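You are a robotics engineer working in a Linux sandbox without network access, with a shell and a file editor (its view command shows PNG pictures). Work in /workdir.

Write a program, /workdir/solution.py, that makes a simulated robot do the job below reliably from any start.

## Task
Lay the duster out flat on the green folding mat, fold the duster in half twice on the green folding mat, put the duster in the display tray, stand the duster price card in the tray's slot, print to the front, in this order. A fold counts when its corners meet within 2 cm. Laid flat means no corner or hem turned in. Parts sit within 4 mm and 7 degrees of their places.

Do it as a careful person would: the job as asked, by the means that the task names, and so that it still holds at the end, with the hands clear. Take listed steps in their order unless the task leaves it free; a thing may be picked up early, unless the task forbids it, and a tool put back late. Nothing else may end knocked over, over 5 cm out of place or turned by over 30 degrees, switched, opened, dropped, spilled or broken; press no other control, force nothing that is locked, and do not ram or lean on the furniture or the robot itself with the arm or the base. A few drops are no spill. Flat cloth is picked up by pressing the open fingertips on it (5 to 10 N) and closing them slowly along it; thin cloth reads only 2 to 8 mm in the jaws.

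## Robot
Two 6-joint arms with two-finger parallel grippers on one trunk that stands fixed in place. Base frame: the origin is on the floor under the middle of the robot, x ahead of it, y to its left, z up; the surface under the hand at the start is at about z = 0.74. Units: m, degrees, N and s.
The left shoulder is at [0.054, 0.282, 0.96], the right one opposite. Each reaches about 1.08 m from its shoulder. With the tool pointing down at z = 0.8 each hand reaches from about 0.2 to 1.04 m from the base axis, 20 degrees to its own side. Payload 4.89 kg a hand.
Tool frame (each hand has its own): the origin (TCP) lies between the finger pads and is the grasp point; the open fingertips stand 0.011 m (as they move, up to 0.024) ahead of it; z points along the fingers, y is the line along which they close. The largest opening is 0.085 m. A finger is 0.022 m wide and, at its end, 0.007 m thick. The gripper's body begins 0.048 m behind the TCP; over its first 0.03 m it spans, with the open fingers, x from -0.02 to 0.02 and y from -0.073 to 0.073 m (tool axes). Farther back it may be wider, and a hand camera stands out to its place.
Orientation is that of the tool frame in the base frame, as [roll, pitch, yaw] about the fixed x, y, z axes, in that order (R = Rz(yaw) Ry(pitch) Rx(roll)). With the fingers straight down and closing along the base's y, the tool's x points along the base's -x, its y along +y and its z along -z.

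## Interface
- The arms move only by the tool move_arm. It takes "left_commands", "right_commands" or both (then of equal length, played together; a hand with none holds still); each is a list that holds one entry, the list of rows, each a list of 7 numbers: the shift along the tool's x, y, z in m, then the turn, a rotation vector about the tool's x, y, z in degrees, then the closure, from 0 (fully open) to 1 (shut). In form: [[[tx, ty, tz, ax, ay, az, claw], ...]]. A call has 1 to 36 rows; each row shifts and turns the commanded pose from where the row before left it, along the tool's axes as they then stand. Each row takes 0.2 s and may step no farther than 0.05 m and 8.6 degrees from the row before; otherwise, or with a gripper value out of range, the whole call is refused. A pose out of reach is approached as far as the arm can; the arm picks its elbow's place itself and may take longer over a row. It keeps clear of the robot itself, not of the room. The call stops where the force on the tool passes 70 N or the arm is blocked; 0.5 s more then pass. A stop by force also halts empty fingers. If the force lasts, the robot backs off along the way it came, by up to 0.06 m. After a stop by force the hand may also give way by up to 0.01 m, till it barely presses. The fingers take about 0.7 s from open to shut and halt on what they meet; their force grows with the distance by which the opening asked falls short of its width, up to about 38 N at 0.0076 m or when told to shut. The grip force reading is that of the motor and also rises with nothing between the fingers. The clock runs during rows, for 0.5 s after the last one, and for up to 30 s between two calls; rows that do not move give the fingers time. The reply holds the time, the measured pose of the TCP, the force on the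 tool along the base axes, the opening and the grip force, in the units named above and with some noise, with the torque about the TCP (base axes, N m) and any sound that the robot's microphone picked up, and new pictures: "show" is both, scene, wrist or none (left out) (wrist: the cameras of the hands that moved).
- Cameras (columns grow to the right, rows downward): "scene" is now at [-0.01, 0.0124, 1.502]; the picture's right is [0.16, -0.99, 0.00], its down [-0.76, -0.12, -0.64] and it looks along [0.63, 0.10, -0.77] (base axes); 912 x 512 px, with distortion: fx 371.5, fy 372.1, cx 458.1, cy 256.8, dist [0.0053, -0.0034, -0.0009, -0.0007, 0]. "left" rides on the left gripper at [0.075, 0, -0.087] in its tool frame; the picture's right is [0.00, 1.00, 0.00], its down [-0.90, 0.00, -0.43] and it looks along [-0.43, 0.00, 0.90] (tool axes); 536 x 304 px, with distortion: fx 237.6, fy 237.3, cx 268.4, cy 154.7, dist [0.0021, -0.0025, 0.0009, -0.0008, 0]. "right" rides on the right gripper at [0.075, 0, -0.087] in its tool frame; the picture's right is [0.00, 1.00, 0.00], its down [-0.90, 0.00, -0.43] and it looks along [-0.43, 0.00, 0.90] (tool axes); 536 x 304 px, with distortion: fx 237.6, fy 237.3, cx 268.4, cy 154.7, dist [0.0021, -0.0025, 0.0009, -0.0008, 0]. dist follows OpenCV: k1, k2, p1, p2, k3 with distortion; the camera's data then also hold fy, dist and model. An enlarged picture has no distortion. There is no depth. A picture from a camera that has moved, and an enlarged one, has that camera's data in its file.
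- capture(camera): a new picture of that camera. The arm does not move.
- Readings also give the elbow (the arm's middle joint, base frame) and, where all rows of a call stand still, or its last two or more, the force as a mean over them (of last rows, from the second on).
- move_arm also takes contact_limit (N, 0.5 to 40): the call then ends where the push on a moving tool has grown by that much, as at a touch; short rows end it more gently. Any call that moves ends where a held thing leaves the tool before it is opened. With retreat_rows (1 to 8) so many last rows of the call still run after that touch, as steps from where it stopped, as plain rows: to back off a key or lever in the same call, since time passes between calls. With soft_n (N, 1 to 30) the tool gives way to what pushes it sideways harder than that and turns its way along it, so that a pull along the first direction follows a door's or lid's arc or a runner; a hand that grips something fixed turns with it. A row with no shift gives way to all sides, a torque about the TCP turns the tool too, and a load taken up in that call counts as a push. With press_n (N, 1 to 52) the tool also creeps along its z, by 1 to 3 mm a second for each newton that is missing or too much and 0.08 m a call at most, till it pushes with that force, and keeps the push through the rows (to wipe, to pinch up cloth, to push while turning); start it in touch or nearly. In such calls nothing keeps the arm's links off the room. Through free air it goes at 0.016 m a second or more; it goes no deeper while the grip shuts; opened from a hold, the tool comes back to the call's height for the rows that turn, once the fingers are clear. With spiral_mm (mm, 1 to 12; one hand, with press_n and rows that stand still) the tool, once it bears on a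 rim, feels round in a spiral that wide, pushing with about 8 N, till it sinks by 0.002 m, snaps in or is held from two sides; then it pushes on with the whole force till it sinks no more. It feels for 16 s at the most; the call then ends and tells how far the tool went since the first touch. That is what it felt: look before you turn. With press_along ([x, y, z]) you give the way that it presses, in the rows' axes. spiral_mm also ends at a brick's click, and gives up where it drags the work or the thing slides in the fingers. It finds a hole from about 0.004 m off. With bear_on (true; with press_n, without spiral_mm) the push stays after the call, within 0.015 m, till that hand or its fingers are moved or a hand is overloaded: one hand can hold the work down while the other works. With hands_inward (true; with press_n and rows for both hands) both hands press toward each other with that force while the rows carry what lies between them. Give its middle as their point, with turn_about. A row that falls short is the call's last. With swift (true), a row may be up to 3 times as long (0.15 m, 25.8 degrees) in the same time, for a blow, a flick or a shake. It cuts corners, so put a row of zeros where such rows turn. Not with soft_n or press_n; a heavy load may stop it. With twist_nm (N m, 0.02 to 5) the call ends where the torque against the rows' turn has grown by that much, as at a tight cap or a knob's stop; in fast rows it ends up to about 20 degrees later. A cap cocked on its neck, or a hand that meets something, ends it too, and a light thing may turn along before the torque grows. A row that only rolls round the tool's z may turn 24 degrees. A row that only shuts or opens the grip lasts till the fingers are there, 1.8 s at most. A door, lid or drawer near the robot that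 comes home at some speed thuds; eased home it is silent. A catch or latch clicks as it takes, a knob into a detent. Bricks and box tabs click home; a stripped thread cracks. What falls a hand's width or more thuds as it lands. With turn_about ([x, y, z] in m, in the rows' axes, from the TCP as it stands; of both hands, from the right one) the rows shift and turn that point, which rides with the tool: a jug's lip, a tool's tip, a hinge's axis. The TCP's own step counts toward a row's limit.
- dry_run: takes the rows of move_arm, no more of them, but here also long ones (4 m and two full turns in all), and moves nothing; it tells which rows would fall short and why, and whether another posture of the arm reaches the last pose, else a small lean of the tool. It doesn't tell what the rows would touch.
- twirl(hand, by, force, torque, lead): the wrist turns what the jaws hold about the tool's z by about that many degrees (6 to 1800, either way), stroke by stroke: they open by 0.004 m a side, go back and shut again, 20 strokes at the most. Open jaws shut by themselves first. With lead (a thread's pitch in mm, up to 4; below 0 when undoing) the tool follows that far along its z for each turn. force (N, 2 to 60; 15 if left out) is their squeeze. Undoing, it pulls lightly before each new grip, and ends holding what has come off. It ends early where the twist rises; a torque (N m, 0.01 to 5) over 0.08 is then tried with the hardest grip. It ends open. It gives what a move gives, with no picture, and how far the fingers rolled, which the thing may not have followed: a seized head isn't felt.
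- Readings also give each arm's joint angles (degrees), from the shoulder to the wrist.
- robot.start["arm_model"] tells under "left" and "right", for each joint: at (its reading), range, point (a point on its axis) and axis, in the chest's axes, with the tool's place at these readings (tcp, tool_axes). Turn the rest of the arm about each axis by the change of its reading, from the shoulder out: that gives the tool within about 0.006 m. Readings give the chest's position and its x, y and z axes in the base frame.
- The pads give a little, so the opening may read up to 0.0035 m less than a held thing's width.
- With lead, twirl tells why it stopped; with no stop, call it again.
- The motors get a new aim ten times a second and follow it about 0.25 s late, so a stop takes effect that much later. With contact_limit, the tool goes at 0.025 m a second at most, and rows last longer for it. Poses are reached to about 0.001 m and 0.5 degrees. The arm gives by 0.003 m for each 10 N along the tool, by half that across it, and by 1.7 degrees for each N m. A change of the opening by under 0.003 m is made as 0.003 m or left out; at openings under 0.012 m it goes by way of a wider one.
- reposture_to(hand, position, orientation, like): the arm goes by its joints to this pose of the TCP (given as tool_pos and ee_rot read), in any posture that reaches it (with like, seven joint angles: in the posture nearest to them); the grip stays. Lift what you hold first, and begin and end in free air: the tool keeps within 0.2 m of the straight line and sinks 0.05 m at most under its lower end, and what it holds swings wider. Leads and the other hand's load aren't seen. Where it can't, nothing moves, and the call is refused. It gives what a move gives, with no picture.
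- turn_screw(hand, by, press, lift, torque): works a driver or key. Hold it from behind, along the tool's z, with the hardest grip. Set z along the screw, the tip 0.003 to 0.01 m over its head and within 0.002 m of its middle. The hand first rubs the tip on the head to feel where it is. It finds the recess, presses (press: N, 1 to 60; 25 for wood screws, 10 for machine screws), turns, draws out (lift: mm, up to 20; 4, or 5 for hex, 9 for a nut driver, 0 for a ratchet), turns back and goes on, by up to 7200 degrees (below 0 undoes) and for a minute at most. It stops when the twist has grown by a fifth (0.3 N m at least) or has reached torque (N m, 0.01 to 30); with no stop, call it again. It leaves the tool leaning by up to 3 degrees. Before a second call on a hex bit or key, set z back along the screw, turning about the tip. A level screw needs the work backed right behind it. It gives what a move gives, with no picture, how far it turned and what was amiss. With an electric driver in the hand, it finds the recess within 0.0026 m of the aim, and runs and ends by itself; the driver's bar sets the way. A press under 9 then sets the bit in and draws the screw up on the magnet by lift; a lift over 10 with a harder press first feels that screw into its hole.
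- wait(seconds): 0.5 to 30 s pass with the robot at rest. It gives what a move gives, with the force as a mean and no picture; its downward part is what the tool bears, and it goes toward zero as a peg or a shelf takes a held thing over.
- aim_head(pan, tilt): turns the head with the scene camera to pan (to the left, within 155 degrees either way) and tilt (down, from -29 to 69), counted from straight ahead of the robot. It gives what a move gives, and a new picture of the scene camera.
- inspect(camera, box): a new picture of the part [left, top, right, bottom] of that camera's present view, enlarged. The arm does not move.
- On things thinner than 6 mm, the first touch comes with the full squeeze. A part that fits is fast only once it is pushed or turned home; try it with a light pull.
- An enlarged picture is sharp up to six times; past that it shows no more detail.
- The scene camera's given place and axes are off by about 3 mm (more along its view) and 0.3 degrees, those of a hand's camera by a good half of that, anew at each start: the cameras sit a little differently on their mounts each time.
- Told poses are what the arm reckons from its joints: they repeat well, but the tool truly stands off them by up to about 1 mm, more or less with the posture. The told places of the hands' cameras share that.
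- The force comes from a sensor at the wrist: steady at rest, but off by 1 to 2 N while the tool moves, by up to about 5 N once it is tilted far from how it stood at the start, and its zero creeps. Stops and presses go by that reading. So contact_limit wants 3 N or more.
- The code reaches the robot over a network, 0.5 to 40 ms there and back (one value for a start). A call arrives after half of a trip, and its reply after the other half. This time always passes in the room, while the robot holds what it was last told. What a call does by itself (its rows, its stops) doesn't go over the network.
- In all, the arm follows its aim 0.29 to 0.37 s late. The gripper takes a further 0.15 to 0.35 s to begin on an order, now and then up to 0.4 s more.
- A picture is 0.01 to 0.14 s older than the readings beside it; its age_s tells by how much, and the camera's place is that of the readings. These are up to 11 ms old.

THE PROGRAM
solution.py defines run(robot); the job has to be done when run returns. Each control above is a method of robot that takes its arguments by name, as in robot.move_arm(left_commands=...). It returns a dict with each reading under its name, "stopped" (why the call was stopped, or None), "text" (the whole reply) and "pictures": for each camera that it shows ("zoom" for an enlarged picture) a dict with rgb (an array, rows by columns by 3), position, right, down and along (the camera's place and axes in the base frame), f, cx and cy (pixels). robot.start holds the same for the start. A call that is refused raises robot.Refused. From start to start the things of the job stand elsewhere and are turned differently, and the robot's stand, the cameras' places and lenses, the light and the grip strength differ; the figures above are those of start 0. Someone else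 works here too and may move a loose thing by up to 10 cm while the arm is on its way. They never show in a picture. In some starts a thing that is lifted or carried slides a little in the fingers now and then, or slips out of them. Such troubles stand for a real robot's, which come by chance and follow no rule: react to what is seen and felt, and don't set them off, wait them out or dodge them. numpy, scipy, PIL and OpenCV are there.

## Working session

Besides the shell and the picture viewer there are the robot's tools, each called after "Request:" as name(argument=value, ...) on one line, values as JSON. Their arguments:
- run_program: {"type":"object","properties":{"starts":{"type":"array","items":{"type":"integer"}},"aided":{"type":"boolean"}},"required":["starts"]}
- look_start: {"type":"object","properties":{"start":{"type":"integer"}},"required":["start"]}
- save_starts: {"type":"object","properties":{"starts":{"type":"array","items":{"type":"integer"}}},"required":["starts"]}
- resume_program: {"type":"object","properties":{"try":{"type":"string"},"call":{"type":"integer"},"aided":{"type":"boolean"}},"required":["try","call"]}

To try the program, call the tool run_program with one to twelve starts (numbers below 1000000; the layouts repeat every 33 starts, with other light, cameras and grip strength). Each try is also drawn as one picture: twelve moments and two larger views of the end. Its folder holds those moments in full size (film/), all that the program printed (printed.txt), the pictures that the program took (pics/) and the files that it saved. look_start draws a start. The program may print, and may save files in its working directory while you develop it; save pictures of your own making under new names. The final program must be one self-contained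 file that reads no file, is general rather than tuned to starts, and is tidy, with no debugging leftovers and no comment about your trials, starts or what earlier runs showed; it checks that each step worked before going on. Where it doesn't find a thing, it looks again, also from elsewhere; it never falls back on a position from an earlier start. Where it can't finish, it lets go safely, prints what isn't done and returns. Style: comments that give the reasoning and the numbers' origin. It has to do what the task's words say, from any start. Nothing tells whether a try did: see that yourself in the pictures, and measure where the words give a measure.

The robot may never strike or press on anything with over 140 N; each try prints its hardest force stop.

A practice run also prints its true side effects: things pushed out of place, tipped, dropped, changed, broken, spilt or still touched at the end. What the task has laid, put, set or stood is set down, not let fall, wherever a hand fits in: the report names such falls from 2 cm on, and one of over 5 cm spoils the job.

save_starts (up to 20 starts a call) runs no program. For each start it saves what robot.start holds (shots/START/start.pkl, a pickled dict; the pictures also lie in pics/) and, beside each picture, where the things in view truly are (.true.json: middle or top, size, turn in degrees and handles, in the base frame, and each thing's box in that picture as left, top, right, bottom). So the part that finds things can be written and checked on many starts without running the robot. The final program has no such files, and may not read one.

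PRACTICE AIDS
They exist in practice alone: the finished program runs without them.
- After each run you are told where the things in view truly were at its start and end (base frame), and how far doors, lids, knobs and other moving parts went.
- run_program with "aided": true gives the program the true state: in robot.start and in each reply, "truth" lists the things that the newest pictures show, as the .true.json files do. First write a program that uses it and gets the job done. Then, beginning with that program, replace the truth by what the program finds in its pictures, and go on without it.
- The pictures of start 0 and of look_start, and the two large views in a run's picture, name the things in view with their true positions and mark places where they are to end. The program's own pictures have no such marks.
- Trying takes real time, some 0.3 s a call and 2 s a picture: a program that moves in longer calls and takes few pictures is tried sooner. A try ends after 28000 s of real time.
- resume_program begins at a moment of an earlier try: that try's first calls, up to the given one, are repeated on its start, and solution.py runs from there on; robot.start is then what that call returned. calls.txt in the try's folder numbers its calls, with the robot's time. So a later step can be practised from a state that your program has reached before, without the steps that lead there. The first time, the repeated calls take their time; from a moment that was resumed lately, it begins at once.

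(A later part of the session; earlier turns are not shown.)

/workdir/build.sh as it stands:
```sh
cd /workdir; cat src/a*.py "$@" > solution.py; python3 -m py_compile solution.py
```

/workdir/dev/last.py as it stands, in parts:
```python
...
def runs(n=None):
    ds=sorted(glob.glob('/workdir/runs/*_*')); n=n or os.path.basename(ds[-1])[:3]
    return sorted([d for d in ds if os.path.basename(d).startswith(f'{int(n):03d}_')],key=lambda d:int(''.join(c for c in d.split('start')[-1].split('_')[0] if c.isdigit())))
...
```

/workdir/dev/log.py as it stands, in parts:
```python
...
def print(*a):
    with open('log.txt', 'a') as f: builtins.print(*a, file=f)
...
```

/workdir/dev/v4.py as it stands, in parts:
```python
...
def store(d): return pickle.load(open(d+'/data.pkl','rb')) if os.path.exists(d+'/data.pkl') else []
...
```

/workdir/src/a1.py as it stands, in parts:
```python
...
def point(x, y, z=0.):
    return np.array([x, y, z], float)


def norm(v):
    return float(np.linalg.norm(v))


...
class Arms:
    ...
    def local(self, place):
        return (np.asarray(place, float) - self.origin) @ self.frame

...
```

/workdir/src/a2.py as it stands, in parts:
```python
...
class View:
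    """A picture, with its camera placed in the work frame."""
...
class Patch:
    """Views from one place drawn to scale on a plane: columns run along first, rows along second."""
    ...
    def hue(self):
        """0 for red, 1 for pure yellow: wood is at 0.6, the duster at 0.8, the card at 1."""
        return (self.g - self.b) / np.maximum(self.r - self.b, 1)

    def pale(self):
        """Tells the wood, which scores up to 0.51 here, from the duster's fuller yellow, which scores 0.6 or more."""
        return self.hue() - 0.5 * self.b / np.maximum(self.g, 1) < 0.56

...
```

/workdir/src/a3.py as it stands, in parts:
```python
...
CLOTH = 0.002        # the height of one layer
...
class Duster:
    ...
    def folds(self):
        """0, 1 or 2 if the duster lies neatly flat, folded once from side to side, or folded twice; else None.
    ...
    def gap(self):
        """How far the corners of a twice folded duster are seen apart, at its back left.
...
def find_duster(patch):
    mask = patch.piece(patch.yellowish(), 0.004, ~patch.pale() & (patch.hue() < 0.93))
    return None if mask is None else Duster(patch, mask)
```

```bash
cd /workdir; cat src/a5.py src/a6.py
```

```text
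# ---------------------------------------------------------------- laying the duster out
#
# The cloth keeps its bends, even when it hangs. What does undo them is the table's front edge:
# a hem that is drawn up over it comes out straight.

EDGE = -0.21         # that edge, a little in front of the mat


# Up over the edge by two corners, then hem after hem; six times over if need be.
ROUND = (['up', 'front'] + ['side'] * 3) * 6


class Layer(Hands):
    def __init__(self, robot):
        super().__init__(robot)
        self.plan, self.tried, self.shakes = list(ROUND), [], 0

    def open_out(self, duster):
        """The next move toward laying the duster flat. When the plan has run out, it is shaken out for a new round."""
        spread = duster.area / DUSTER ** 2
        if abs(duster.middle[0]) > 0.17 or (self.plan[:1] == ['peel'] and spread < 0.37):
            self.plan = []
        if self.plan and spread > 0.5 and (duster.rim[:, 1] < EDGE + 0.01).sum() > 50:
            print('PULL')  #D
            return self.pull_back(duster)
        # Below a spread of two thirds the hems cannot be told; above it there is no fold left to peel open.
        while self.plan and self.plan[0] in (('front', 'side') if spread < 0.66 else ('peel',)):
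            self.plan.pop(0)
        if not self.plan:
            print('SHAKE')  #D
            self.plan = list(ROUND)
            return self.shake_out(duster)
        move = self.plan.pop(0)
        print('OFF' + move[0] if move in ('front', 'side') else move.upper())  #D
        if move == 'up':
            self.draw_up(duster, duster.handles(self.lane, self.tried)[:12])
        elif move == 'peel':      # pinched well inside, only the upper layer's corners come up
            self.draw_up(duster, [[Corner(end + 0.036 * duster.inward(end), duster.inward(end), 1) for end in duster.ends[[0, 3]]]])
        else:
            self.draw_off(duster, FRONT if move == 'front' else LEFT if self.flank else RIGHT)

    def draw_up(self, duster, pairs):
        """Hangs the duster in front of the table by the first pair of corners that can be had, and draws it up over the edge."""
        for pair in pairs:
            grasps = {h: Grasp(corner.at + 0.016 * corner.inward, bearing(corner.inward), ZERO,
                               wrap(bearing(-Y - SIDE[h] * toward(self.lane)) - bearing(corner.inward))) for h, corner in zip(HANDS, pair)}
            if self.can(grasps, 0.065, play=30):
                break
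            if self.flank and pair is pairs[0] and pair[0].at[1] > -0.01 and self.can({'right': grasps['left']._replace(swing=-60)}, 0.065, play=30):
                self.plan.insert(0, 'up')
                return self.fetch(duster, grasps['left']._replace(swing=-60))
        else:
            print('SHAKE')  #D
            return self.shake_out(duster)
        self.pinch(duster, grasps, 0.065, 5, play=30)
        self.lift(0.07)
        self.span = min(self.span - 0.005, 0.275)
        self.grips = {h: g.heading + g.swing + 180 * round(wrap(self.pose(h).heading - g.heading) / 180) - self.lane
                      for h, g in grasps.items()}
        x, lane = self.home[0], self.lane
        self.carry([(x, -0.05, 0.33, 135 * self.flank), (x, EDGE - 0.07, 0.35, lane)], step=0.04, rest=2)
        self.tauten(2.5, 0.32)
        self.carry([(x, EDGE - 0.07, 0.06, lane), (x, -0.15, 0.03, lane)], step=0.04)
        self.carry([(x, self.back - 0.03, 0.025, lane), (x, self.back, 0.002, lane)], lean=30 * Y)
        self.tried = [self.tips(h) for h in HANDS]
        self.let_go(HANDS, 0.05)

    def fetch(self, duster, grasp):
        """The right hand leads a corner round the heap, to where the left one can take it."""
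        print('FETCH')  #D
        self.pinch(duster, {'right': grasp}, 0.065, 5, play=30)
        heading, goal = self.pose('right').heading, point(0.15, -0.05)
        turn = np.clip(wrap(130 - grasp.heading), -75, 75)
        spots = [self.tips('right') + 0.02 * UP, (self.tips('right') + goal) / 2 + 0.03 * UP, goal + 0.02 * UP, goal + 0.004 * UP]
        self.move({'right': [self.reach('right', spot, heading + turn * k) for spot, k in zip(spots, (0, 0.5, 1, 1))]}, step=0.025)
        self.let_go(['right'], 0.05)

    def draw_off(self, duster, hem):
        """Hangs the duster over the mat by the red line next to a hem, and trails it till that hem overhangs the edge."""
        back = toward(duster.square.turn + 90 * (hem + 1))
        edges = {self.west: duster.crossing((hem - 1) % 4, 0.89), self.east: duster.crossing((hem + 1) % 4, 0.11)}
        self.pinch(duster, {h: Grasp(edge + 0.014 * inward - 0.017 * back + CLOTH * UP, bearing(inward), ZERO, wrap(-90 * hem))
                            for h, (edge, inward) in edges.items()}, 0.055, 7)
        self.lift(0.05)
        (x, y, _), turn = self.home, self.line()[1] - self.lane
        # While it is turned to the front it keeps to the tray's side, where both hands reach it well.
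        swing = [(x + 0.08 * abs(np.sin(np.radians(turn * k))), (1 - k) * (self.back + 0.005) + k * (y - 0.02), 0.3 - 0.08 * k * k, self.lane + turn * k)
                 for k in np.linspace(1, 0, 2 + int(abs(turn) / 30))]
        self.carry(swing, step=0.04, rest=2)
        self.tauten(2, self.span + 0.02)
        keep(self, self.robot.inspect(camera='scene', box=self.sbox(0.2, 0.36))['pictures']['zoom'], 'hang0')  #D
        # The lower hem touches at a height of 0.27 m. It is dragged from then on: pushed down, it would turn under.
        path = (self.back - 0.015, 0.284), (y * 2, 0.247), (y * 1.5 - 0.09, 0.16), (y - 0.17, 0.07), (EDGE - 0.02, 0.01)
        self.carry([(x, *station, self.lane) for station in path])
        self.let_go(HANDS, 0.05)

    def pull_back(self, duster):
        """Slides the duster home by its back hem: with a hand on each end, or with the right one's open fingers on its middle."""
        right, left = duster.ends[2:]
        line = unit(right - left)
        middle = (left + right) / 2 - across(line) * DUSTER / 2
        if self.flank:
            spots, opening, play = {'right': middle + (DUSTER / 2 - 0.03) * across(line)}, 0.075, 0
        else:
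            spots = {h: end + 0.025 * (-across(line) - SIDE[h] * line) for h, end in zip(HANDS, (left, right))}
            opening, play = 0, 45
        ways = {h: placed(spot - middle, Thing(self.home, -bearing(line))) - spot for h, spot in spots.items()}
        poses = {}
        for h, spot in spots.items():      # each hand leans as much as the farther end of its way needs
            far = max(ZERO, ways[h], key=lambda way: norm(spot + way - self.base(h)))
            heading = self.pose(h).heading if play else bearing(line) + 90
            poses[h] = shifted(self.stance(h, Grasp(spot + far + 0.003 * UP, heading), opening, play), -far)
        self.approach({h: [self.reach(h, spots[h] + 0.07 * UP, *p[1:], opening)] for h, p in poses.items()}, poses, opening=opening)
        self.stroke(poses, ways, 4, opening)

    def shake_out(self, duster):
        """Hangs the duster from one corner, so that its folds fall open. Pinched well inside, only the top layer comes up."""
        corners = sorted(duster.corners(), key=lambda corner: -corner.merit)[:3]
        first = self.shakes // 2 % 3      # a corner that has not served twice gives way to the next best
        corners = corners[first:] + corners[:first] + [Corner(duster.middle, X, 0)]
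        self.shakes += 1
        for corner, hand in itertools.product(corners, (self.near, self.far)):
            grasp = Grasp(level(corner.at) + 0.045 * corner.inward + 4 * CLOTH * UP, bearing(corner.inward))
            if self.can({hand: grasp}, 0.045, play=45):
                self.park(OTHER[hand])
                self.pinch(duster, {hand: grasp}, 0.045, 5, play=45)
                return self.trail(hand)
        raise Setback('no hand can get at the duster')

    def trail(self, hand):
        """Lifts the duster clear with one hand, its diagonal being 0.45 m, and trails it down across the mat."""
        way = toward(-20 if self.flank else 30)
        spots = [point(*self.tips(hand)[:2], 0.46)] + [point(0.14, 0.1 - 0.13 * self.flank, height) - run * way for run, height in
                                                       ((0.33, 0.46), (0.22, 0.33), (0.11, 0.2), (0.03, 0.07), (0, 0.015))]
        outs = [level(spot - self.base(hand)) for spot in spots]
        spots = [spot - unit(out) * max(norm(out) - 0.95, 0) for spot, out in zip(spots, outs)]      # kept within reach
        self.move({hand: [self.reach(hand, spot, self.pose(hand).heading, most=70) for spot in spots]}, step=0.035)
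        self.let_go([hand], 0.05)

    def put_back(self):
        """After a setback: the duster is let go where it lies, or else trailed down onto the mat by one hand."""
        holding = [h for h in (self.near, self.far) if self.holds(h)]
        if any(self.tips(h)[2] > 0.08 or self.tips(h)[1] < EDGE + 0.05 for h in holding):
            self.let_go([OTHER[holding[0]]], 0.05)
            self.park(OTHER[holding[0]])
            self.trail(holding[0])
        else:
            self.let_go(HANDS, 0.05)


# ---------------------------------------------------------------- folding
#
# Each fold is made by lifting the duster by the two ends of the fold-to-be. The halves then hang
# level with each other, and stay so as the duster is trailed down onto the mat.

HANG = 0.185         # a half of the duster hangs free from this height
TWO_LAYERS = 0.0026  # the jaws read up to this with a pleat of only one layer in them


class Folder(Layer):
    def drape(self, start, turn, travel, low, opening, splay=0, rolls=(30, 35)):
        """Trails the duster down from above start; rolls are how far the fingers lean back at first and at last.

        Its hems touch from a height of 0.15 to 0.12 m. That stretch is as shallow as the way allows, or they
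        would turn under; the rest is a quarter circle that keeps the lower half dragging."""
        way = toward(turn - 90)
        path = ((0, 0.152), (travel - 0.115, 0.115), (travel - 0.07, 0.083), (travel - 0.035, 0.045),
                (travel - 0.01, 0.02), (travel, low))
        turn += 180 * round((self.line()[1] - turn) / 180)      # whichever way round the hands are
        stations = [(*(start + run * way + height * UP), turn) for run, height in path]
        self.carry(stations[:3], splay, -rolls[0] * way, step=0.02)
        self.carry(stations[3:], splay, -rolls[1] * way, step=0.02)
        self.let_go(HANDS, opening)

    def fold_once(self, duster):
        """Leaves the fold toward the tray and the hems away from it."""
        sides, swing = ((FRONT, BACK), 0) if self.flank else ((LEFT, RIGHT), 90)
        self.pinch(duster, {h: Grasp(edge + 0.014 * inward + CLOTH * UP, bearing(inward), ZERO, swing)
                            for h, (edge, inward) in zip(HANDS, map(duster.crossing, sides))}, 0.055, 7)
        self.lift(HANG, step=0.025)
        self.tauten(2, self.span + 0.02)
        middle, turn = self.line()
        start = point(-0.015, -0.02)
        self.carry([(*(middle + (start + HANG * UP - middle) * k), turn + (90 - turn) * k)
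                    for k in np.linspace(0, 1, 7)[1:]], step=0.025, rest=3)
        self.tauten(2, self.span + 0.01)
        # The way down begins as far off as the right hand reaches.
        first = max(self.base('right')[0] - 1.045, -0.075)
        self.drape(point(first, start[1]), 90, 0.165 - first, 0.008, 0.04, rolls=(30, 25))

    def stagger(self, duster):
        """Slides the upper hem back at its middle till a strip of the lower one lies bare; gives the new view and that width."""
        for _ in range(4):
            edge, inward = duster.crossing(LEFT)
            # The upper layer's first red line tells where its hem is. If that layer juts out, the whole is wider.
            bare = duster.red_line(edge + 0.02 * across(inward), -0.04 * across(inward), np.linspace(0.03, 0.075, 46)) - MARGIN
            hidden = 2 * max((duster.crossing(RIGHT)[0] - edge) @ inward - DUSTER / 2, 0) * (bare < 0.003)
            print('  bare', round(bare, 4), round(hidden, 4))  #D
            if bare > 0.008:
                return duster, bare
            spot = edge + (bare + 0.022) * inward + 0.005 * UP
            pose = self.stance(self.west, Grasp(spot, bearing(inward)), 0.055)
            pose = shifted(pose, self.close_in(duster, {self.west: spot}, {self.west: pose}, 0.055)[self.west])
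            self.stroke({self.west: pose}, {self.west: (0.016 - bare + hidden) * inward}, 3, 0.055, pace=0.015)
            duster = self.survey()
            if duster.folds() != 1:
                break
        raise Setback('the upper layer would not slide back')

    def fold_again(self, duster):
        """Leaves the second fold toward the front.

        Fingers pressed on two layers draw up only the upper one. So that one is slid back, and one hand pinches the
        bare strip of the lower one, whose ridge then carries both. The other pinches the first fold, which joins them."""
        duster, bare = self.stagger(duster)
        (edge, _), (loop, _) = duster.crossing(LEFT), duster.crossing(RIGHT)
        inward, west, east = unit(loop - edge), self.west, self.east
        spot = loop - P.get('deep', 0.01) * inward + 0.005 * UP      # so the leaning fingers' lowest edge is on the fold itself
        pose = self.stance(east, Grasp(spot, bearing(-inward), -14 * inward), 0.05)
        strip = edge + (0.45 * bare + 0.01) * inward
        self.pinch(duster, {west: Grasp(strip + CLOTH * UP, bearing(inward), 30 * inward)}, 0.055, 7)
        self.move({west: [self.reach(west, strip + 0.004 * inward + 0.035 * UP, *self.pose(west)[1:])]}, step=0.015)
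        # That lift drags the duster by some millimetres, so the second hand looks only now.
        for deeper in (0, 0.004, -0.004):
            self.move({east: [self.above(east, spot, pose, 0.05)]}, opening=0.05, rest=1, show='wrist')
            offset = duster.offset(self.shown(east), loop)
            self.touch_down({east: shifted(pose, (-0.003 * inward if offset is None else offset) - deeper * inward)}, 0.05)
            self.squeeze([east], 0.05, 5)
            if self.width(east) >= TWO_LAYERS:
                break
            self.grip([east], [0.05] * 3)
        else:
            raise Spoilt('the hand did not get both layers')
        keep(self, self.robot.capture(camera=east)['pictures'][east], 'taken')  #D
        self.lift(0.06, norm(self.tips('left') - self.tips('right')) - 0.004, splay=18, step=0.015)
        self.tauten(1.2, self.span + 0.02)
        self.lay_square()

    def lay_square(self):
        (x, y, _), turn = self.line()
        start, travel = (point(0.1, 0.05), 0.195) if self.flank else (point(0.09, 0.15), 0.275)
        self.carry([(x, y, HANG, turn), (*start[:2], HANG, self.lane)], 18, step=0.025, rest=3)
        keep(self, self.robot.inspect(camera='scene', box=self.sbox())['pictures']['zoom'], 'hang2')  #D
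        self.drape(start, 0, travel, 0.012, 0.025, 18, (20, 35))

    def scoop(self, duster, hands):
        """Takes the ends of the second fold and lifts the duster by them.

        A finger drawn over the top would shift the upper half. So the hands lean far over: the upper
        finger comes straight down, while the lower one slides along the mat and under the fold."""
        line = unit(duster.ends[1] - duster.ends[0])
        back = across(line)
        roll, openings = 32 * back, np.linspace(0.04, 0, 8)
        inward = dict(zip(hands, (line, -line)))
        spots = {h: duster.edge(end + 0.02 * inward[h], back) for h, end in zip(hands, duster.ends)}
        poses = {h: self.stance(h, Grasp(spots[h] + 0.023 * back, bearing(inward[h]), roll + 14 * inward[h]), 0) for h in hands}
        # Seen from an upright hand, the fold's height does not shift its place across the fold.
        offsets = self.close_in(duster, spots, {h: p._replace(lean=14 * inward[h]) for h, p in poses.items()}, openings[0])
        for depth in (0.023, 0.028):
            ways = {}
            for h, pose in poses.items():
                lower = axes(pose)[:, 1] * -np.sign(axes(pose)[2, 1])
                ways[h] = [on_tips(spots[h] + (depth + offsets[h] @ back) * back + level(lower) * o / 2, *pose[1:], o) for o in openings]
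            self.touch_down({h: shifted(ways[h][0], -0.015 * back) for h in ways}, openings[0])
            self.move(ways, step=0.008, opening=openings, rest=3)
            if max(map(self.width, HANDS)) > 0.008:
                self.grip(HANDS, [0] * 4)
            print(' squeeze', [self.width(h) for h in HANDS], self.force('left'), self.force('right'))  #D
            poses = {h: pose for h, pose in poses.items() if self.width(h) < TWO_LAYERS}
            if not poses:
                break
            self.let_go(list(poses), openings[0])
        else:
            raise Spoilt('the fold could not be picked up')
        self.lift(0.02, splay=14, lean=roll, step=0.02)
        middle, turn = self.line()
        self.carry([(*(middle + run * back)[:2], z, turn) for run, z in ((0.03, 0.08), (0.08, 0.16), (0.1, 0.2))], 14, step=0.025)
        print(' held', [self.width(h) for h in HANDS], self.force('left') - self.force('right'))  #D
        if self.width(hands[0]) < TWO_LAYERS:
            raise Spoilt('the inner layer has dropped out')

    def pat(self, duster):
        """Presses the free corners down. They curl up by as much as 0.015 m, and one that was turned in tends to turn in again."""
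        for k in range(4) if duster.folds() == 0 else [3]:
            inward = unit(duster.ends[k - 1] - duster.ends[k]) + unit(duster.ends[k - 3] - duster.ends[k])
            spot = duster.ends[k] + 0.012 * inward + 0.006 * UP
            hand = min(HANDS, key=lambda h: norm(spot - self.base(h)))
            pose = self.stance(hand, Grasp(spot, bearing(inward) + 90), 0, play=45)
            self.approach({hand: [self.above(hand, spot, pose, 0)]}, {hand: pose}, opening=0)
            self.stroke({hand: pose}, {hand: -0.002 * inward}, 4)

    def lay_again(self, duster):
        """Hanging once more lets a layer that was slid back come forward again."""
        self.scoop(duster, (self.west, self.east))
        self.lay_square()

    def carry_to_tray(self, duster):
        """Lifts the duster by the ends of its second fold and trails it down into the tray."""
        if self.tray is None:
            raise Setback('the tray is not in view')
        self.scoop(duster, HANDS)
        # It hangs 0.015 m inside the back wall, and the fingers open as far inside the front one.
        self.carry([(*placed(point(0, 0.06, 0.22), self.tray), self.tray.turn)], 14, step=0.025, rest=2, show='wrist')
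        if not tray_stays(self.shown('right'), self.tray):
            raise Setback('the tray has been moved')
        self.carry([(*placed(point(0, 0.088, 0.18), self.tray), self.tray.turn)], 14, step=0.02)
        self.drape(placed(point(0, 0.088, 0.002), self.tray), self.tray.turn, 0.166, 0.012, 0.025, 14, (0, 20))

    def in_tray(self, duster):
        ends = placed(duster.ends - self.tray.at, Thing(ZERO, -self.tray.turn)) if self.tray else np.ones((1, 3))
        return np.abs(ends[:, :2]).max() < 0.107
```

```bash
cd /workdir; cat src/a7.py src/a8.py; cat dev/log.py dev/k2.py
```

```text
# ---------------------------------------------------------------- the price card

GRIP_DEPTH = 0.022   # how far the fingertips come down the card's faces


class Clerk(Folder):
    def watch(self, place, turn):
        """The left hand's pose for a view of a card's face at place, from in front and clear of the right hand."""
        return self.gaze('left', place, 0.3, turn + 90, 38 * toward(turn + 90))

    def hover(self, find, thing, offset):
        """Takes the right hand to offset from the thing, following it if it has been moved; gives where it is now."""
        for _ in range(4):
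            self.move({'right': [self.reach('right', placed(offset, thing), thing.turn + 180)]}, step=0.03, rest=2, show='wrist')
            before, thing = thing, find([self.shown('right')], thing.at)
            if thing is None:
                break
            if norm(thing.at - before.at) < 0.012 and abs(thing.turn - before.turn) < 8:
                return thing
        raise Setback('card stand or tray is not where it was seen')

    def take_card(self):
        if self.stand is None:
            raise Setback('the card stand is not in view')
        self.move({'left': [self.watch(placed(point(0, SLOT_BACK, 0.07), self.tray), self.tray.turn)]})
        self.grip(['right'], [0.04])
        self.stand = self.hover(find_stand, self.stand, (CARD_TOP + 0.05) * UP)
        print(' stand', self.stand, err(self, 'card stand', self.stand))  #D
        pose = self.reach('right', self.stand.at + (CARD_TOP - GRIP_DEPTH) * UP, self.stand.turn + 180, most=0)
        if not self.move({'right': [shifted(pose, 0.035 * UP), pose]}, step=0.015, opening=0.03):
            raise Setback('the hand did not get down to the card')
        self.grip(['right'], [0.015, 0.005, 0, 0, 0])
        self.rise(['right'], 0.075, step=0.015)
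        self.keep_card()

    def keep_card(self):
        if not self.holds('right'):
            raise Setback('the card is not in the fingers')

    def settle(self, pose):
        """Poses are reached to a millimetre, but read to a tenth of it: so the rest is made good in small steps."""
        for _ in range(5):
            self.move({'right': [pose]}, step=0.02, rest=1)
            if norm(level(self.at('right') - pose.at)) < 0.0003 and abs(wrap(self.pose('right').heading - pose.heading)) < 0.25:
                break
        self.keep_card()

    def aim_card(self):
        """The pose in which the card's lower edge just enters the slot.

        Card and slot are measured in the same picture each time, so the cameras' own errors drop out."""
        along, back = toward(self.tray.turn), toward(self.tray.turn + 90)
        slot = placed(point(0, SLOT_BACK, SLOT_TOP), self.tray)
        held = CARD_HEIGHT - GRIP_DEPTH
        pose = on_tips(slot + (held + 0.025) * UP + 0.012 * back, self.tray.turn + 180)
        self.move({'left': [self.watch(slot + 0.022 * UP, self.tray.turn)], 'right': [pose]}, step=0.02, rest=2)
        self.keep_card()
        # From the front: where the card's lower edge is along the slot, how high it is, and how it is tilted.
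        view = self.zoom('left', slot + box((-0.085, 0.085), (-0.02, 0.03), (-0.01, 0.11)) @ np.array([along, back, UP]))
        ends = find_slot(view, self.tray)
        face = Patch([view], self.tips('right') - 0.015 * UP, (0.08, 0.07), 0.0005, along, UP)
        mask = card_mask(face)
        if ends is None or mask is None or abs(norm(ends[1] - ends[0]) - SLOT_LENGTH) > 0.005:
            raise Setback('card and slot are not both in view')
        (x, z, _), sides, tilt = bounding_box((face.outline(mask) - self.tips('right')) @ np.array([along, UP, back]).T)
        if abs(sides - (CARD_LENGTH, CARD_HEIGHT)).max() > 0.008:
            raise Setback('the card is not held square')
        if not printed(face, mask):
            raise Setback('the card\'s print faces away')
        x, z, _ = placed(point(x, z), Thing(ZERO, -tilt))
        pose = on_tips(self.tips('right'), pose.heading, -tilt * along)
        spot = self.tips('right') + along * ((ends.mean(0) - self.tips('right')) @ along - x)
        spot[2] = SLOT_TOP + CARD_HEIGHT / 2 - z
        print(' face', round(x, 4), round(z, 4), round(tilt, 1), sides, (ends.mean(0) - slot) * 1000)  #D
        pose = Pose(spot - tip_length(0) * axes(pose)[:, 2], pose.heading, pose.lean)
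        # From above, edge-on: how far the card is behind the slot, and how the slot runs.
        self.move({'right': [shifted(pose, 0.005 * UP)]}, step=0.02, rest=2)
        self.keep_card()
        view = self.zoom('right', slot + box((-0.065, 0.065), (-0.03, 0.04), (0,)) @ np.array([along, back, UP]))
        ends = find_slot(view, self.tray)
        top = Patch([view], point(*self.at('right')[:2], SLOT_TOP + 0.005), (0.065, 0.007), 0.0003, along, back)
        yellow = (np.minimum(top.r, top.g) - top.b).clip(0) * (top.hue() > 0.85)
        edge = top.places[(yellow > 0.5 * yellow.max()) & ((top.places - slot) @ along > 0.025)]
        if ends is None or len(edge) < 50:
            raise Setback('card and slot are not both in view')
        way = unit(ends[1] - ends[0])
        heading = bearing(-way)
        # The card's middle, from its near end and the hand's heading.
        middle = edge.mean(0) + toward(self.pose('right').heading) * ((edge.mean(0) - slot) @ along)
        print(' top', round((middle - self.at('right')) @ back * 1000, 1), round((ends.mean(0) - slot) @ back * 1000, 1), round(wrap(heading - 180), 2))  #D
        behind = (middle - ends[0]) @ across(way)
        now = self.at('right')
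        return Pose(pose.at + across(way) * ((now - pose.at) @ across(way) - behind), heading, pose.lean)

    def slot_card(self):
        """Lowers the card into the slot, feeling for it if it lands on the rim, and lets go once it is seated."""
        self.move({'right': [self.reach('right', placed(point(0, SLOT_BACK + 0.012, 0.13), self.tray), self.tray.turn + 180)]}, step=0.03)
        self.keep_card()
        for _ in range(3):
            pose = self.aim_card()
            pose = shifted(pose, P.get('off', ZERO))  #D
            self.settle(shifted(pose, 0.005 * UP))
            home = shifted(pose, -(SLOT_DEPTH + 0.006) * UP)
            self.move({'right': [home]}, step=0.003, contact_limit=4)
            print(' tap', (self.at('right') - pose.at) * 1000, self.now['stopped'])  #D
            if pose.at[2] - self.at('right')[2] < 0.01 and self.holds('right'):
                self.send({'right': [[0, 0, 0, 0, 0, 0, 1]] * 3}, press_n=4, spiral_mm=2.5)
                print(' spiral', (self.at('right') - pose.at) * 1000, self.now['stopped'], self.now['text'][:200])  #D
            self.keep_card()
            if pose.at[2] - self.at('right')[2] > 0.01:
                self.grip(['right'], [0.02] * 3)
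                self.rise(['right'], 0.08)
                return
            self.rise(['right'], 0.03)
        raise Setback('the card would not go into the slot')

    def card_stands(self):
        """Whether the card is seen in the slot: upright, sunk to the slot's floor, and with its print to the front."""
        slot, along = placed(point(0, SLOT_BACK, SLOT_TOP), self.tray), toward(self.tray.turn)
        self.move({'left': [self.watch(slot + 0.022 * UP, self.tray.turn)]}, rest=1)
        view = self.zoom('left', placed(box((-0.085, 0.085), (-0.02, 0.03), (-0.01, 0.11)), Thing(slot, self.tray.turn)))
        face = Patch([view], slot + 0.04 * UP, (0.08, 0.045), 0.0005, along, UP)
        mask = card_mask(face)
        if mask is None:
            return False
        (x, z, _), sides, tilt = bounding_box((face.outline(mask) - slot) @ np.array([along, UP, across(along)]).T)
        print(' stands', round(x, 4), round(z, 4), sides, round(tilt, 1), printed(face, mask))  #D
        shown = CARD_HEIGHT - SLOT_DEPTH
        return (max(abs(x), abs(z - shown / 2)) < 0.008 and abs(sides - (CARD_LENGTH, shown)).max() < 0.008
                and abs(tilt) < 4 and printed(face, mask))


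# ---------------------------------------------------------------- the job

GAP = 0.014          # of the 0.02 m that the corners may be apart, the layers' heights take the rest


class Job(Clerk):
    def duster_steps(self):
        """Looks before every move and takes the next step from what it sees, so a step that failed is done over."""
        earned = 0      # how many folds there may be: one more than were last seen, in order, on the mat
        setbacks, step = 0, None
        for _ in range(P.get('moves', 70)):
            plan, before = list(self.plan), step
            try:
                duster = self.survey()
                folds = duster.folds()
                gap = duster.gap() if folds == 2 else 0
                if folds == 2: print('  gap', round(gap, 4))  #D
                if P.get('spoil') == (folds, earned): P['spoil'] = folds = None; print('SPOIL')  #D
                if folds == 0 and 'spoil' in P and not P['spoil']: return  #D
                placed_well = self.in_tray(duster) if earned == 3 else np.abs(duster.ends[:, :2]).max() < 0.2
                if folds is None or folds > earned or not placed_well or setbacks > 2:
                    step = self.open_out
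                elif gap >= GAP:
                    step = self.open_out if before == self.lay_again or earned == 3 else self.lay_again
                elif folds != 1 and before != self.pat:
                    step = self.pat
                elif earned == 3:
                    return
                else:
                    step = (self.fold_once, self.fold_again, self.carry_to_tray)[folds]
                if step == self.open_out:
                    earned = 0
                elif step == self.pat:
                    print('PAT')  #D
                else:
                    earned, self.plan = min(folds + 1, 2) + (step == self.carry_to_tray), ['peel'] + ROUND[1:]
                    print('STEP', folds, 'again' * (step == self.lay_again))  #D
                step(duster)
                setbacks = 0
            except Changed as change:
                print('Setback:', change)
                self.plan, step = plan, before
                earned = min(earned, 2)
            except Setback as setback:
                print('Setback:', setback)
                setbacks += 1
                earned = 0 if isinstance(setback, Spoilt) else min(earned, 2) if step == self.carry_to_tray else earned
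                if setbacks > 2:
                    self.plan = []
                self.put_back()
        raise Setback('the duster is not folded in the tray')

    def card_steps(self):
        for _ in range(6):
            try:
                if self.holds('right'):      # it waits over the stand while the left hand looks for the tray anew
                    self.move({'right': [self.aside('right', 0.03 * UP), self.reach('right', self.stand.at + 0.13 * UP, 180)]}, step=0.03)
                    self.move({'left': [self.gaze('left', self.tray.at, 0.5, 90)]}, rest=1)
                    self.look_beside('left')
                else:
                    self.seek()
                    self.take_card()
                self.slot_card()
                if self.card_stands():
                    return
            except Setback as setback:
                print('Setback:', setback)
        raise Setback('the card does not stand in the slot')

    def give_up(self):
        """Whatever is held is lowered till it touches, and let go there."""
        for h in HANDS:
            if self.holds(h):
                self.move({h: [self.aside(h, -self.tips(h)[2] * UP)]}, step=0.01, contact_limit=3)
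        self.let_go(HANDS, 0.04)


def run(robot):
    job = Job(robot)
    try:
        job.find_work()
        job.duster_steps()
        job.card_steps()
        job.look_out()
        print('The duster lies folded in the tray, and its price card stands in the slot.')
    except (Setback, robot.Refused) as reason:
        print('Not done:', reason)
        job.give_up()


import builtins, time, pickle, traceback
np.set_printoptions(precision=3, suppress=True, linewidth=200)
trace = []; STORE = []; TRUTH = {}; T0 = time.time(); P = {}
def print(*a):
    with open('log.txt', 'a') as f: builtins.print(*a, file=f)
def truth(rep):
    t = rep.get('truth') or []
    if isinstance(t, dict): t = t['things']
    return {x['name']: x for x in t}
class Spy:
    def __init__(s, r): s.r = r; s.start = r.start; s.Refused = r.Refused; s.calls = 0; TRUTH.update(truth(r.start))
    def __getattr__(s, n):
        def call(**k):
            rep = getattr(s.r, n)(**k); s.calls += 1; TRUTH.update(truth(rep)); return rep
        return call
def keep(s, pic, tag=''):
    STORE.append(dict(pic=pic, frame=(s.origin, s.frame), truth=dict(TRUTH), t=s.now['t'], tag=tag, now={k: v for k, v in s.now.items() if k not in ('pictures', 'truth', 'text')}))
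def mm(v): return (np.asarray(v) * 1000).round().astype(int)
def seen(s, d, views, tag='survey'):
    if tag == 'survey':
        for k in (1, 2): STORE[-k]['tag'] = 'survey%d' % (2 - k)
        STORE[-3]['tag'] = 'beside'
    else: STORE[-1]['tag'] = tag
    t = TRUTH.get('duster'); out = []
    if d is not None:
        out += ['folds', d.folds(), 'area', round(d.area / DUSTER ** 2, 2), 'at', mm(d.ends.mean(0)[:2]), d.square.turn, 'sides', mm(np.linalg.norm(np.roll(d.ends, -1, 0) - d.ends, axis=1)), 'bows', mm(d.bows)]
        if d.area > 0.085: out += ['miss', mm(np.linalg.norm(placed(CORNERS, d.square) - d.ends, axis=1))]
    if t:
        o = s.local(t['own_corners']); out += ['| open', t['lies_open'], 'top', mm(t['top_z'] - 0.742)]
        D = np.linalg.norm(o[:, None] - o, axis=-1); side = np.array([D[k, (k + 1) % 4] for k in range(4)])
        out += ['true', mm(side)]
        if side.max() < 0.07: out += ['GAP', mm(D.max()), *mm(o[np.argsort(o[:, 2])] - o.mean(0) * [1, 1, 0])]
    print(tag.upper(), len(STORE), 'call', s.robot.calls, 't', s.now['t'], *out)
def err(s, name, thing):
    t = TRUTH.get(name)
    if t: return ((thing.at - s.local(t.get('centre', t.get('top'))))[:2] * 1000).round(1), round(wrap(thing.turn - t['yaw'] + bearing(s.frame[:, 0])), 1)
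def finish(s):
    pickle.dump(STORE, open('data.pkl', 'wb')); print('END t', s.now['t'], 'real', round(time.time() - T0))
def variant(robot):
    """dev: the layout's number"""
    import json
    me = robot.start['left_tool_pos'] + robot.start['right_tool_pos']
    return int(abs(hash(tuple(me)))) 
def resumed(cls, robot, run):
    """dev: state of an earlier try"""
    now = robot.start; n = int(run.split('start')[-1]); spy = Spy(robot)
    spy.start = pickle.load(open('/workdir/shots/%d/start.pkl' % (n if n < 33 else n % 33), 'rb'))
    s = cls(spy); s.now = now; s.origin, s.frame = pickle.load(open('/workdir/runs/%s/data.pkl' % run, 'rb'))[-1]['frame']
    s.closure = {h: 1 if s.width(h) < 0.009 else float(np.clip(1 - s.width(h) / JAW, 0, 1)) for h in HANDS}
    s.near, s.far = sorted(HANDS, key=lambda h: norm(s.base(h)))
    return s
def start_no(robot):
    import json
    K = json.load(open('/workdir/dev/keys.json')); me = np.array(robot.start['left_tool_pos'] + robot.start['right_tool_pos'])
    return int(min(K, key=lambda k: norm(np.array(K[k]) - me)))
def sbox(s, w=0.13, d=0.2):
    v = View(s.robot.start['pictures']['scene'], s); c = s.line()[0]; at = v.pixels(c + box((-w, w), (-0.1, 0.1), (-d, 0.03)))
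    return [int(x) for x in (*np.clip(at.min(0), 0, [890, 490]), *np.clip(at.max(0), 22, [912, 512]))]
Hands.sbox = sbox
def peek(s):
    if P.get('peek'):
        keep(s, s.robot.inspect(camera='scene', box=s.sbox(0.1, 0.12))['pictures']['zoom'], 'peek'); keep(s, s.robot.inspect(camera='left', box=[140, 80, 400, 280])['pictures']['zoom'], 'peek')
real_run = run
class Job(Job):
    def __init__(s, robot): super().__init__(robot); P['job'] = s
def run(robot):
    P['moves'] = MOVES
    try: real_run(Spy(robot))
    except Exception as e: print('FAIL', traceback.format_exc()[-700:])
    print('CARD', {k: v for k, v in TRUTH.get('duster price card', {}).items() if k in ('centre', 'yaw', 'tilt')})
    finish(P['job'])
MOVES = 14
```

```bash
cd /workdir; ls dev; cat dev/sm.py; cat dev/t31.py | head -50; ls runs | tail -30
```

```text
c1.py
c2.py
c3.py
c3a.py
c3b.py
c4.py
c5.py
c5h.py
d1.py
d2.py
d3.py
d4.py
d5.py
d6.py
d7.py
data.py
e.py
e1.py
e10.py
e11.py
e12.py
e13.py
e14.py
e15.py
e16.py
e17.py
e18.py
e2.py
e3.py
e4.py
e5.py
e6.py
e7.py
e8.py
e9.py
ed.py
g1.py
g2.py
k1.py
k10.py
k11.py
k12.py
k2.py
k3.py
k4.py
k5.py
k6.py
k7.py
k8.py
k9.py
keys.json
keys.py
last.py
lib0.py
list.py
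log.py
m1.py
mont.py
r1.py
s2.py
s3.py
s4.py
s5.py
s6.py
sm.py
t1.py
t10.py
t11.py
t12.py
t13.py
t14.py
t15.py
t16.py
t17.py
t18.py
t2.py
t20.py
t21.py
t22.py
t3.py
t30.py
t31.py
t32.py
t33.py
t34.py
t4.py
t5.py
t6.py
t7.py
t8.py
t9.py
util.py
v1.py
v10.py
v11.py
v12.py
v2.py
v3.py
v4.py
v5.py
v6.py
v7.py
v8.py
v9.py
import sys,re,glob
# compact story of each try
for d in sorted(glob.glob('/workdir/runs/%03d_start*'%int(sys.argv[1])),key=lambda d:int(d.split('start')[-1])):
    s=d.split('start')[-1]
    if len(sys.argv)>2 and s not in sys.argv[2].split(','): continue
    out=[];k=-1
    for l in open(d+'/log.txt'):
        l=l.rstrip()
        if l.startswith(('SURVEY','TRAY')):
            k+=l.startswith('S'); m=re.search(r'folds (\S+) area (\S+)',l); t=re.search(r'true (\[.*?\])',l); tr=''
            if t:
                v=[int(x) for x in t.group(1)[1:-1].split()]
                if min(v)<70: tr=str(sorted(v)[:2] if max(v)>200 else v).replace(' ','')
            g=re.search(r'GAP (\d+)',l)
            if g: tr='<'+g.group(1)+'>'
            out.append((f'{k}:' if l[0]=='S' else 'TRAY:')+(f"{m.group(1)[0]}/{m.group(2)}" if m else 'none')+tr)
        elif l.startswith(("UP","PAT","OFF","PULL","STEP","SHAKE","SPOIL","variant")): out.append(l.replace(' ',''))
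        elif 'Setback:' in l and 'raise' not in l: out.append('!'+l.split('Setback:')[1][:42].strip()+'!')
        elif re.match(r'\w*Error',l): out.append('!!'+l[:80])
        elif l.startswith(("Not done","The duster lies","FAIL")): out.append(l[:14].upper())
        elif l.startswith("  gap"): out.append("g%d"%round(1000*float(l.split()[1])))
        elif l.startswith((" tap"," spiral")): out.append(l[1:].split(']')[0].replace('  ',' ')+']')
        elif l.startswith('END'): out.append(l)
    print(s+':',' '.join(out)); print()
from v4 import *
import glob
rows=[]
for n in (51,52,53,60,63,65):
  for d in runs(n):
    S=store(d); s=d.split('start')[-1]
    for k,e in enumerate(S):
        if e['tag'] not in('survey0','tray'): continue
        F=Fr(e['frame']); tr=(S[k+1] if e['tag']=='survey0' else e)['truth'].get('duster')
        if not tr: continue
        o=F.local(tr['own_corners']); D=np.linalg.norm(o[:,None]-o,axis=-1)
        if D.max()>0.045: continue
        if e['tag']=='survey0':
            if o[:,0].mean()>0.2: continue
            v=[View(e['pic'],F),View(S[k+1]['pic'],F)]; du=find_duster(Patch(v,point(0,0.03,CLOTH),0.32))
        else:
            v=[View(e['pic'],F)]; du=find_duster(Patch(v,point(0.34,-0.05,0.008),0.25))
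        if du is None: continue
        flat=placed(du.rim-du.square.at,Thing(ZERO,-du.square.turn))[:,:2]
        low,high=np.percentile(flat,(8,92),axis=0); over=high-low-DUSTER/2
        oo=placed(o-o.mean(0),Thing(ZERO,-du.square.turn))
        sides=np.linalg.norm(np.roll(du.ends,-1,0)-du.ends,axis=1)
        print(n,s,e['tag'][:4],'gap',round(D.max()*1e3),'ptp',(np.ptp(oo,axis=0)*1e3).round().astype(int),'g',round(du.gap()*1e3),'over',(over*1e3).round().astype(int),'sides',(sides*1e3).round().astype(int), du.folds())
060_start1
060_start13
060_start16
060_start21
060_start22
060_start23
060_start25
060_start28
060_start29
060_start30
060_start31
060_start5
061_start15
061_start8
062_start15
062_start8
063_start0
063_start1
063_start2
063_start21
063_start22
063_start29
063_start3
063_start30
063_start31
063_start4
063_start7
063_start9
064_start29
065_start29
```

```bash
cd /workdir; sed -i 's/^MOVES = 14/MOVES = 20/' dev/k2.py; sed -i 's/"SPOIL","variant"/"SPOIL","variant","FETCH","PEEL"/' dev/sm.py; sh build.sh dev/log.py dev/k2.py; cd dev; cat v4.py; cat > t35.py <<'EOF'
from v4 import *
bad=0;n_=0
for n in (60,63):
  for d in runs(n):
    S=store(d); s=d.split('start')[-1]
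    for k,e in enumerate(S):
        if e['tag']!='survey0': continue
        F=Fr(e['frame']); tr=S[k+1]['truth'].get('duster')
        v=[View(e['pic'],F),View(S[k+1]['pic'],F)]; p=Patch(v,point(0,0.03,CLOTH),0.32); du=find_duster(p); n_+=1
        o=F.local(tr['own_corners']) if tr else None
        if du is None: print(n,s,k,'none', None if o is None else o.mean(0).round(2)); continue
        m=du.mask; pal=p.pale()[m].mean(); c=(p.hue()[m]>=0.93).mean()
        if pal+c>0.25 or (o is not None and np.linalg.norm(o.mean(0)[:2]-du.middle[:2])>0.15): print(n,s,k,'pale',round(pal,2),'card',round(c,2),du.middle.round(2),None if o is None else o.mean(0).round(2))
print(n_)
EOF
time python3 t35.py
```

```text
from v2 import *
def store(d): return pickle.load(open(d+'/data.pkl','rb')) if os.path.exists(d+'/data.pkl') else []
def surveys(d):
    S=store(d); out=[]
    for k,e in enumerate(S):
        if e['tag']=='survey0':
            F=Fr(e['frame']); out.append(([View(e['pic'],F),View(S[k+1]['pic'],F)],S[k+1]['truth'].get('duster'),F,e['t']))
    return out
def plain(v,t,F,half=0.21,pitch=0.0016,c=ZERO):
    P=Patch(v,point(c[0],c[1],0.002),half,pitch,X,-Y); im=np.ascontiguousarray(np.clip(P.rgb[...,::-1]*1.3,0,255).astype(np.uint8))
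    px=lambda q:tuple(int(round(x)) for x in (q-P.corner)@np.linalg.pinv(P.steps))
    if t:
        for k,p in enumerate(F.local(t['own_corners'])): cv2.circle(im,px(v[0].moved(p,0.002*UP,UP)),4,(255,0,0) if p[2]<0.006 else (0,0,255),1)
    return im
if __name__=='__main__':
    n=sys.argv[1]; ks=[int(x) for x in sys.argv[2].split(',')] if sys.argv[2]!='all' else None; cols=int(sys.argv[3]); sel=[int(x) for x in sys.argv[4].split(',')] if len(sys.argv)>4 and sys.argv[4]!='all' else None
    pitch=float(sys.argv[5]) if len(sys.argv)>5 else 0.0016
    ims=[];nm=[]
    for d in runs(n):
        s=int(d.split('start')[-1])
        if sel and s not in sel: continue
        Q=surveys(d)
        for k in (ks or range(len(Q))):
            if -len(Q)<=k<len(Q): v,t,F,tt=Q[k]; ims.append(plain(v,t,F,pitch=pitch)); nm.append(f'{s}/{k} '+(str(t['lies_open']) if t else ''))
            else: ims.append(np.zeros((10,10,3),np.uint8)); nm.append('')
    mont(ims,cols,'/workdir/view/v.png',nm)
60 1 44 none [0.28 0.01 0.01]
60 5 62 none [0.28 0.01 0.01]
60 13 47 none [0.27 0.01 0.01]
60 25 38 none [0.27 0.01 0.  ]
60 28 38 none [0.27 0.01 0.01]
60 29 38 none [0.28 0.01 0.01]
60 30 44 none [0.28 0.   0.  ]
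60 31 60 none [0.27 0.   0.01]
63 0 44 none [0.27 0.01 0.01]
63 0 48 none [0.27 0.01 0.01]
63 7 44 none [0.27 0.01 0.01]
63 9 44 none [0.27 0.01 0.01]
63 9 48 none [0.27 0.01 0.01]
63 21 57 none [0.27 0.   0.  ]
277
real	2m10.531s
user	2m30.451s
sys	0m3.519s
```

```bash
cd /workdir/dev; cat > t36.py <<'EOF'
from v4 import *
for n in (60,63):
  for d in runs(n):
    S=store(d); s=d.split('start')[-1]
    for k,e in enumerate(S):
        if e['tag']!='tray': continue
        F=Fr(e['frame'])
        p=Patch([View(e['pic'],F)],point(0.34,-0.05,0.008),0.25); du=find_duster(p)
        if du is None: print(n,s,k,'none'); continue
        m=du.mask; print(n,s,k,'pale',round(p.pale()[m].mean(),2),du.folds(),round(du.gap(),3))
EOF
python3 t36.py
```

```text
60 1 46 pale 0.06 2 0.01
60 5 64 pale 0.02 2 0.006
60 13 49 pale 0.04 2 0.008
60 16 55 pale 0.05 2 0.012
60 23 40 pale 0.03 2 0.003
60 25 40 pale 0.02 2 0.004
60 28 40 pale 0.05 2 0.003
60 29 40 pale 0.09 2 0.004
60 30 46 pale 0.02 2 0.003
60 31 62 pale 0.02 2 0.004
63 0 46 pale 0.03 2 0.003
63 0 50 pale 0.03 2 0.004
63 1 46 pale 0.04 2 0.003
63 1 50 pale 0.03 2 0.004
63 2 68 pale 0.01 2 0.006
63 2 72 pale 0.01 2 0.005
63 3 46 pale 0.02 2 0.004
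63 3 50 pale 0.02 2 0.004
63 4 55 pale 0.07 2 0.003
63 4 59 pale 0.08 2 0.002
63 7 46 pale 0.02 2 0.007
63 7 50 pale 0.02 2 0.005
63 9 46 pale 0.04 2 0.003
63 9 50 pale 0.05 2 0.003
63 21 55 pale 0.04 2 0.015
63 21 59 pale 0.04 2 0.016
63 22 46 pale 0.04 2 0.003
63 22 50 pale 0.03 2 0.004
63 30 46 pale 0.02 2 0.003
63 30 50 pale 0.02 2 0.006
```

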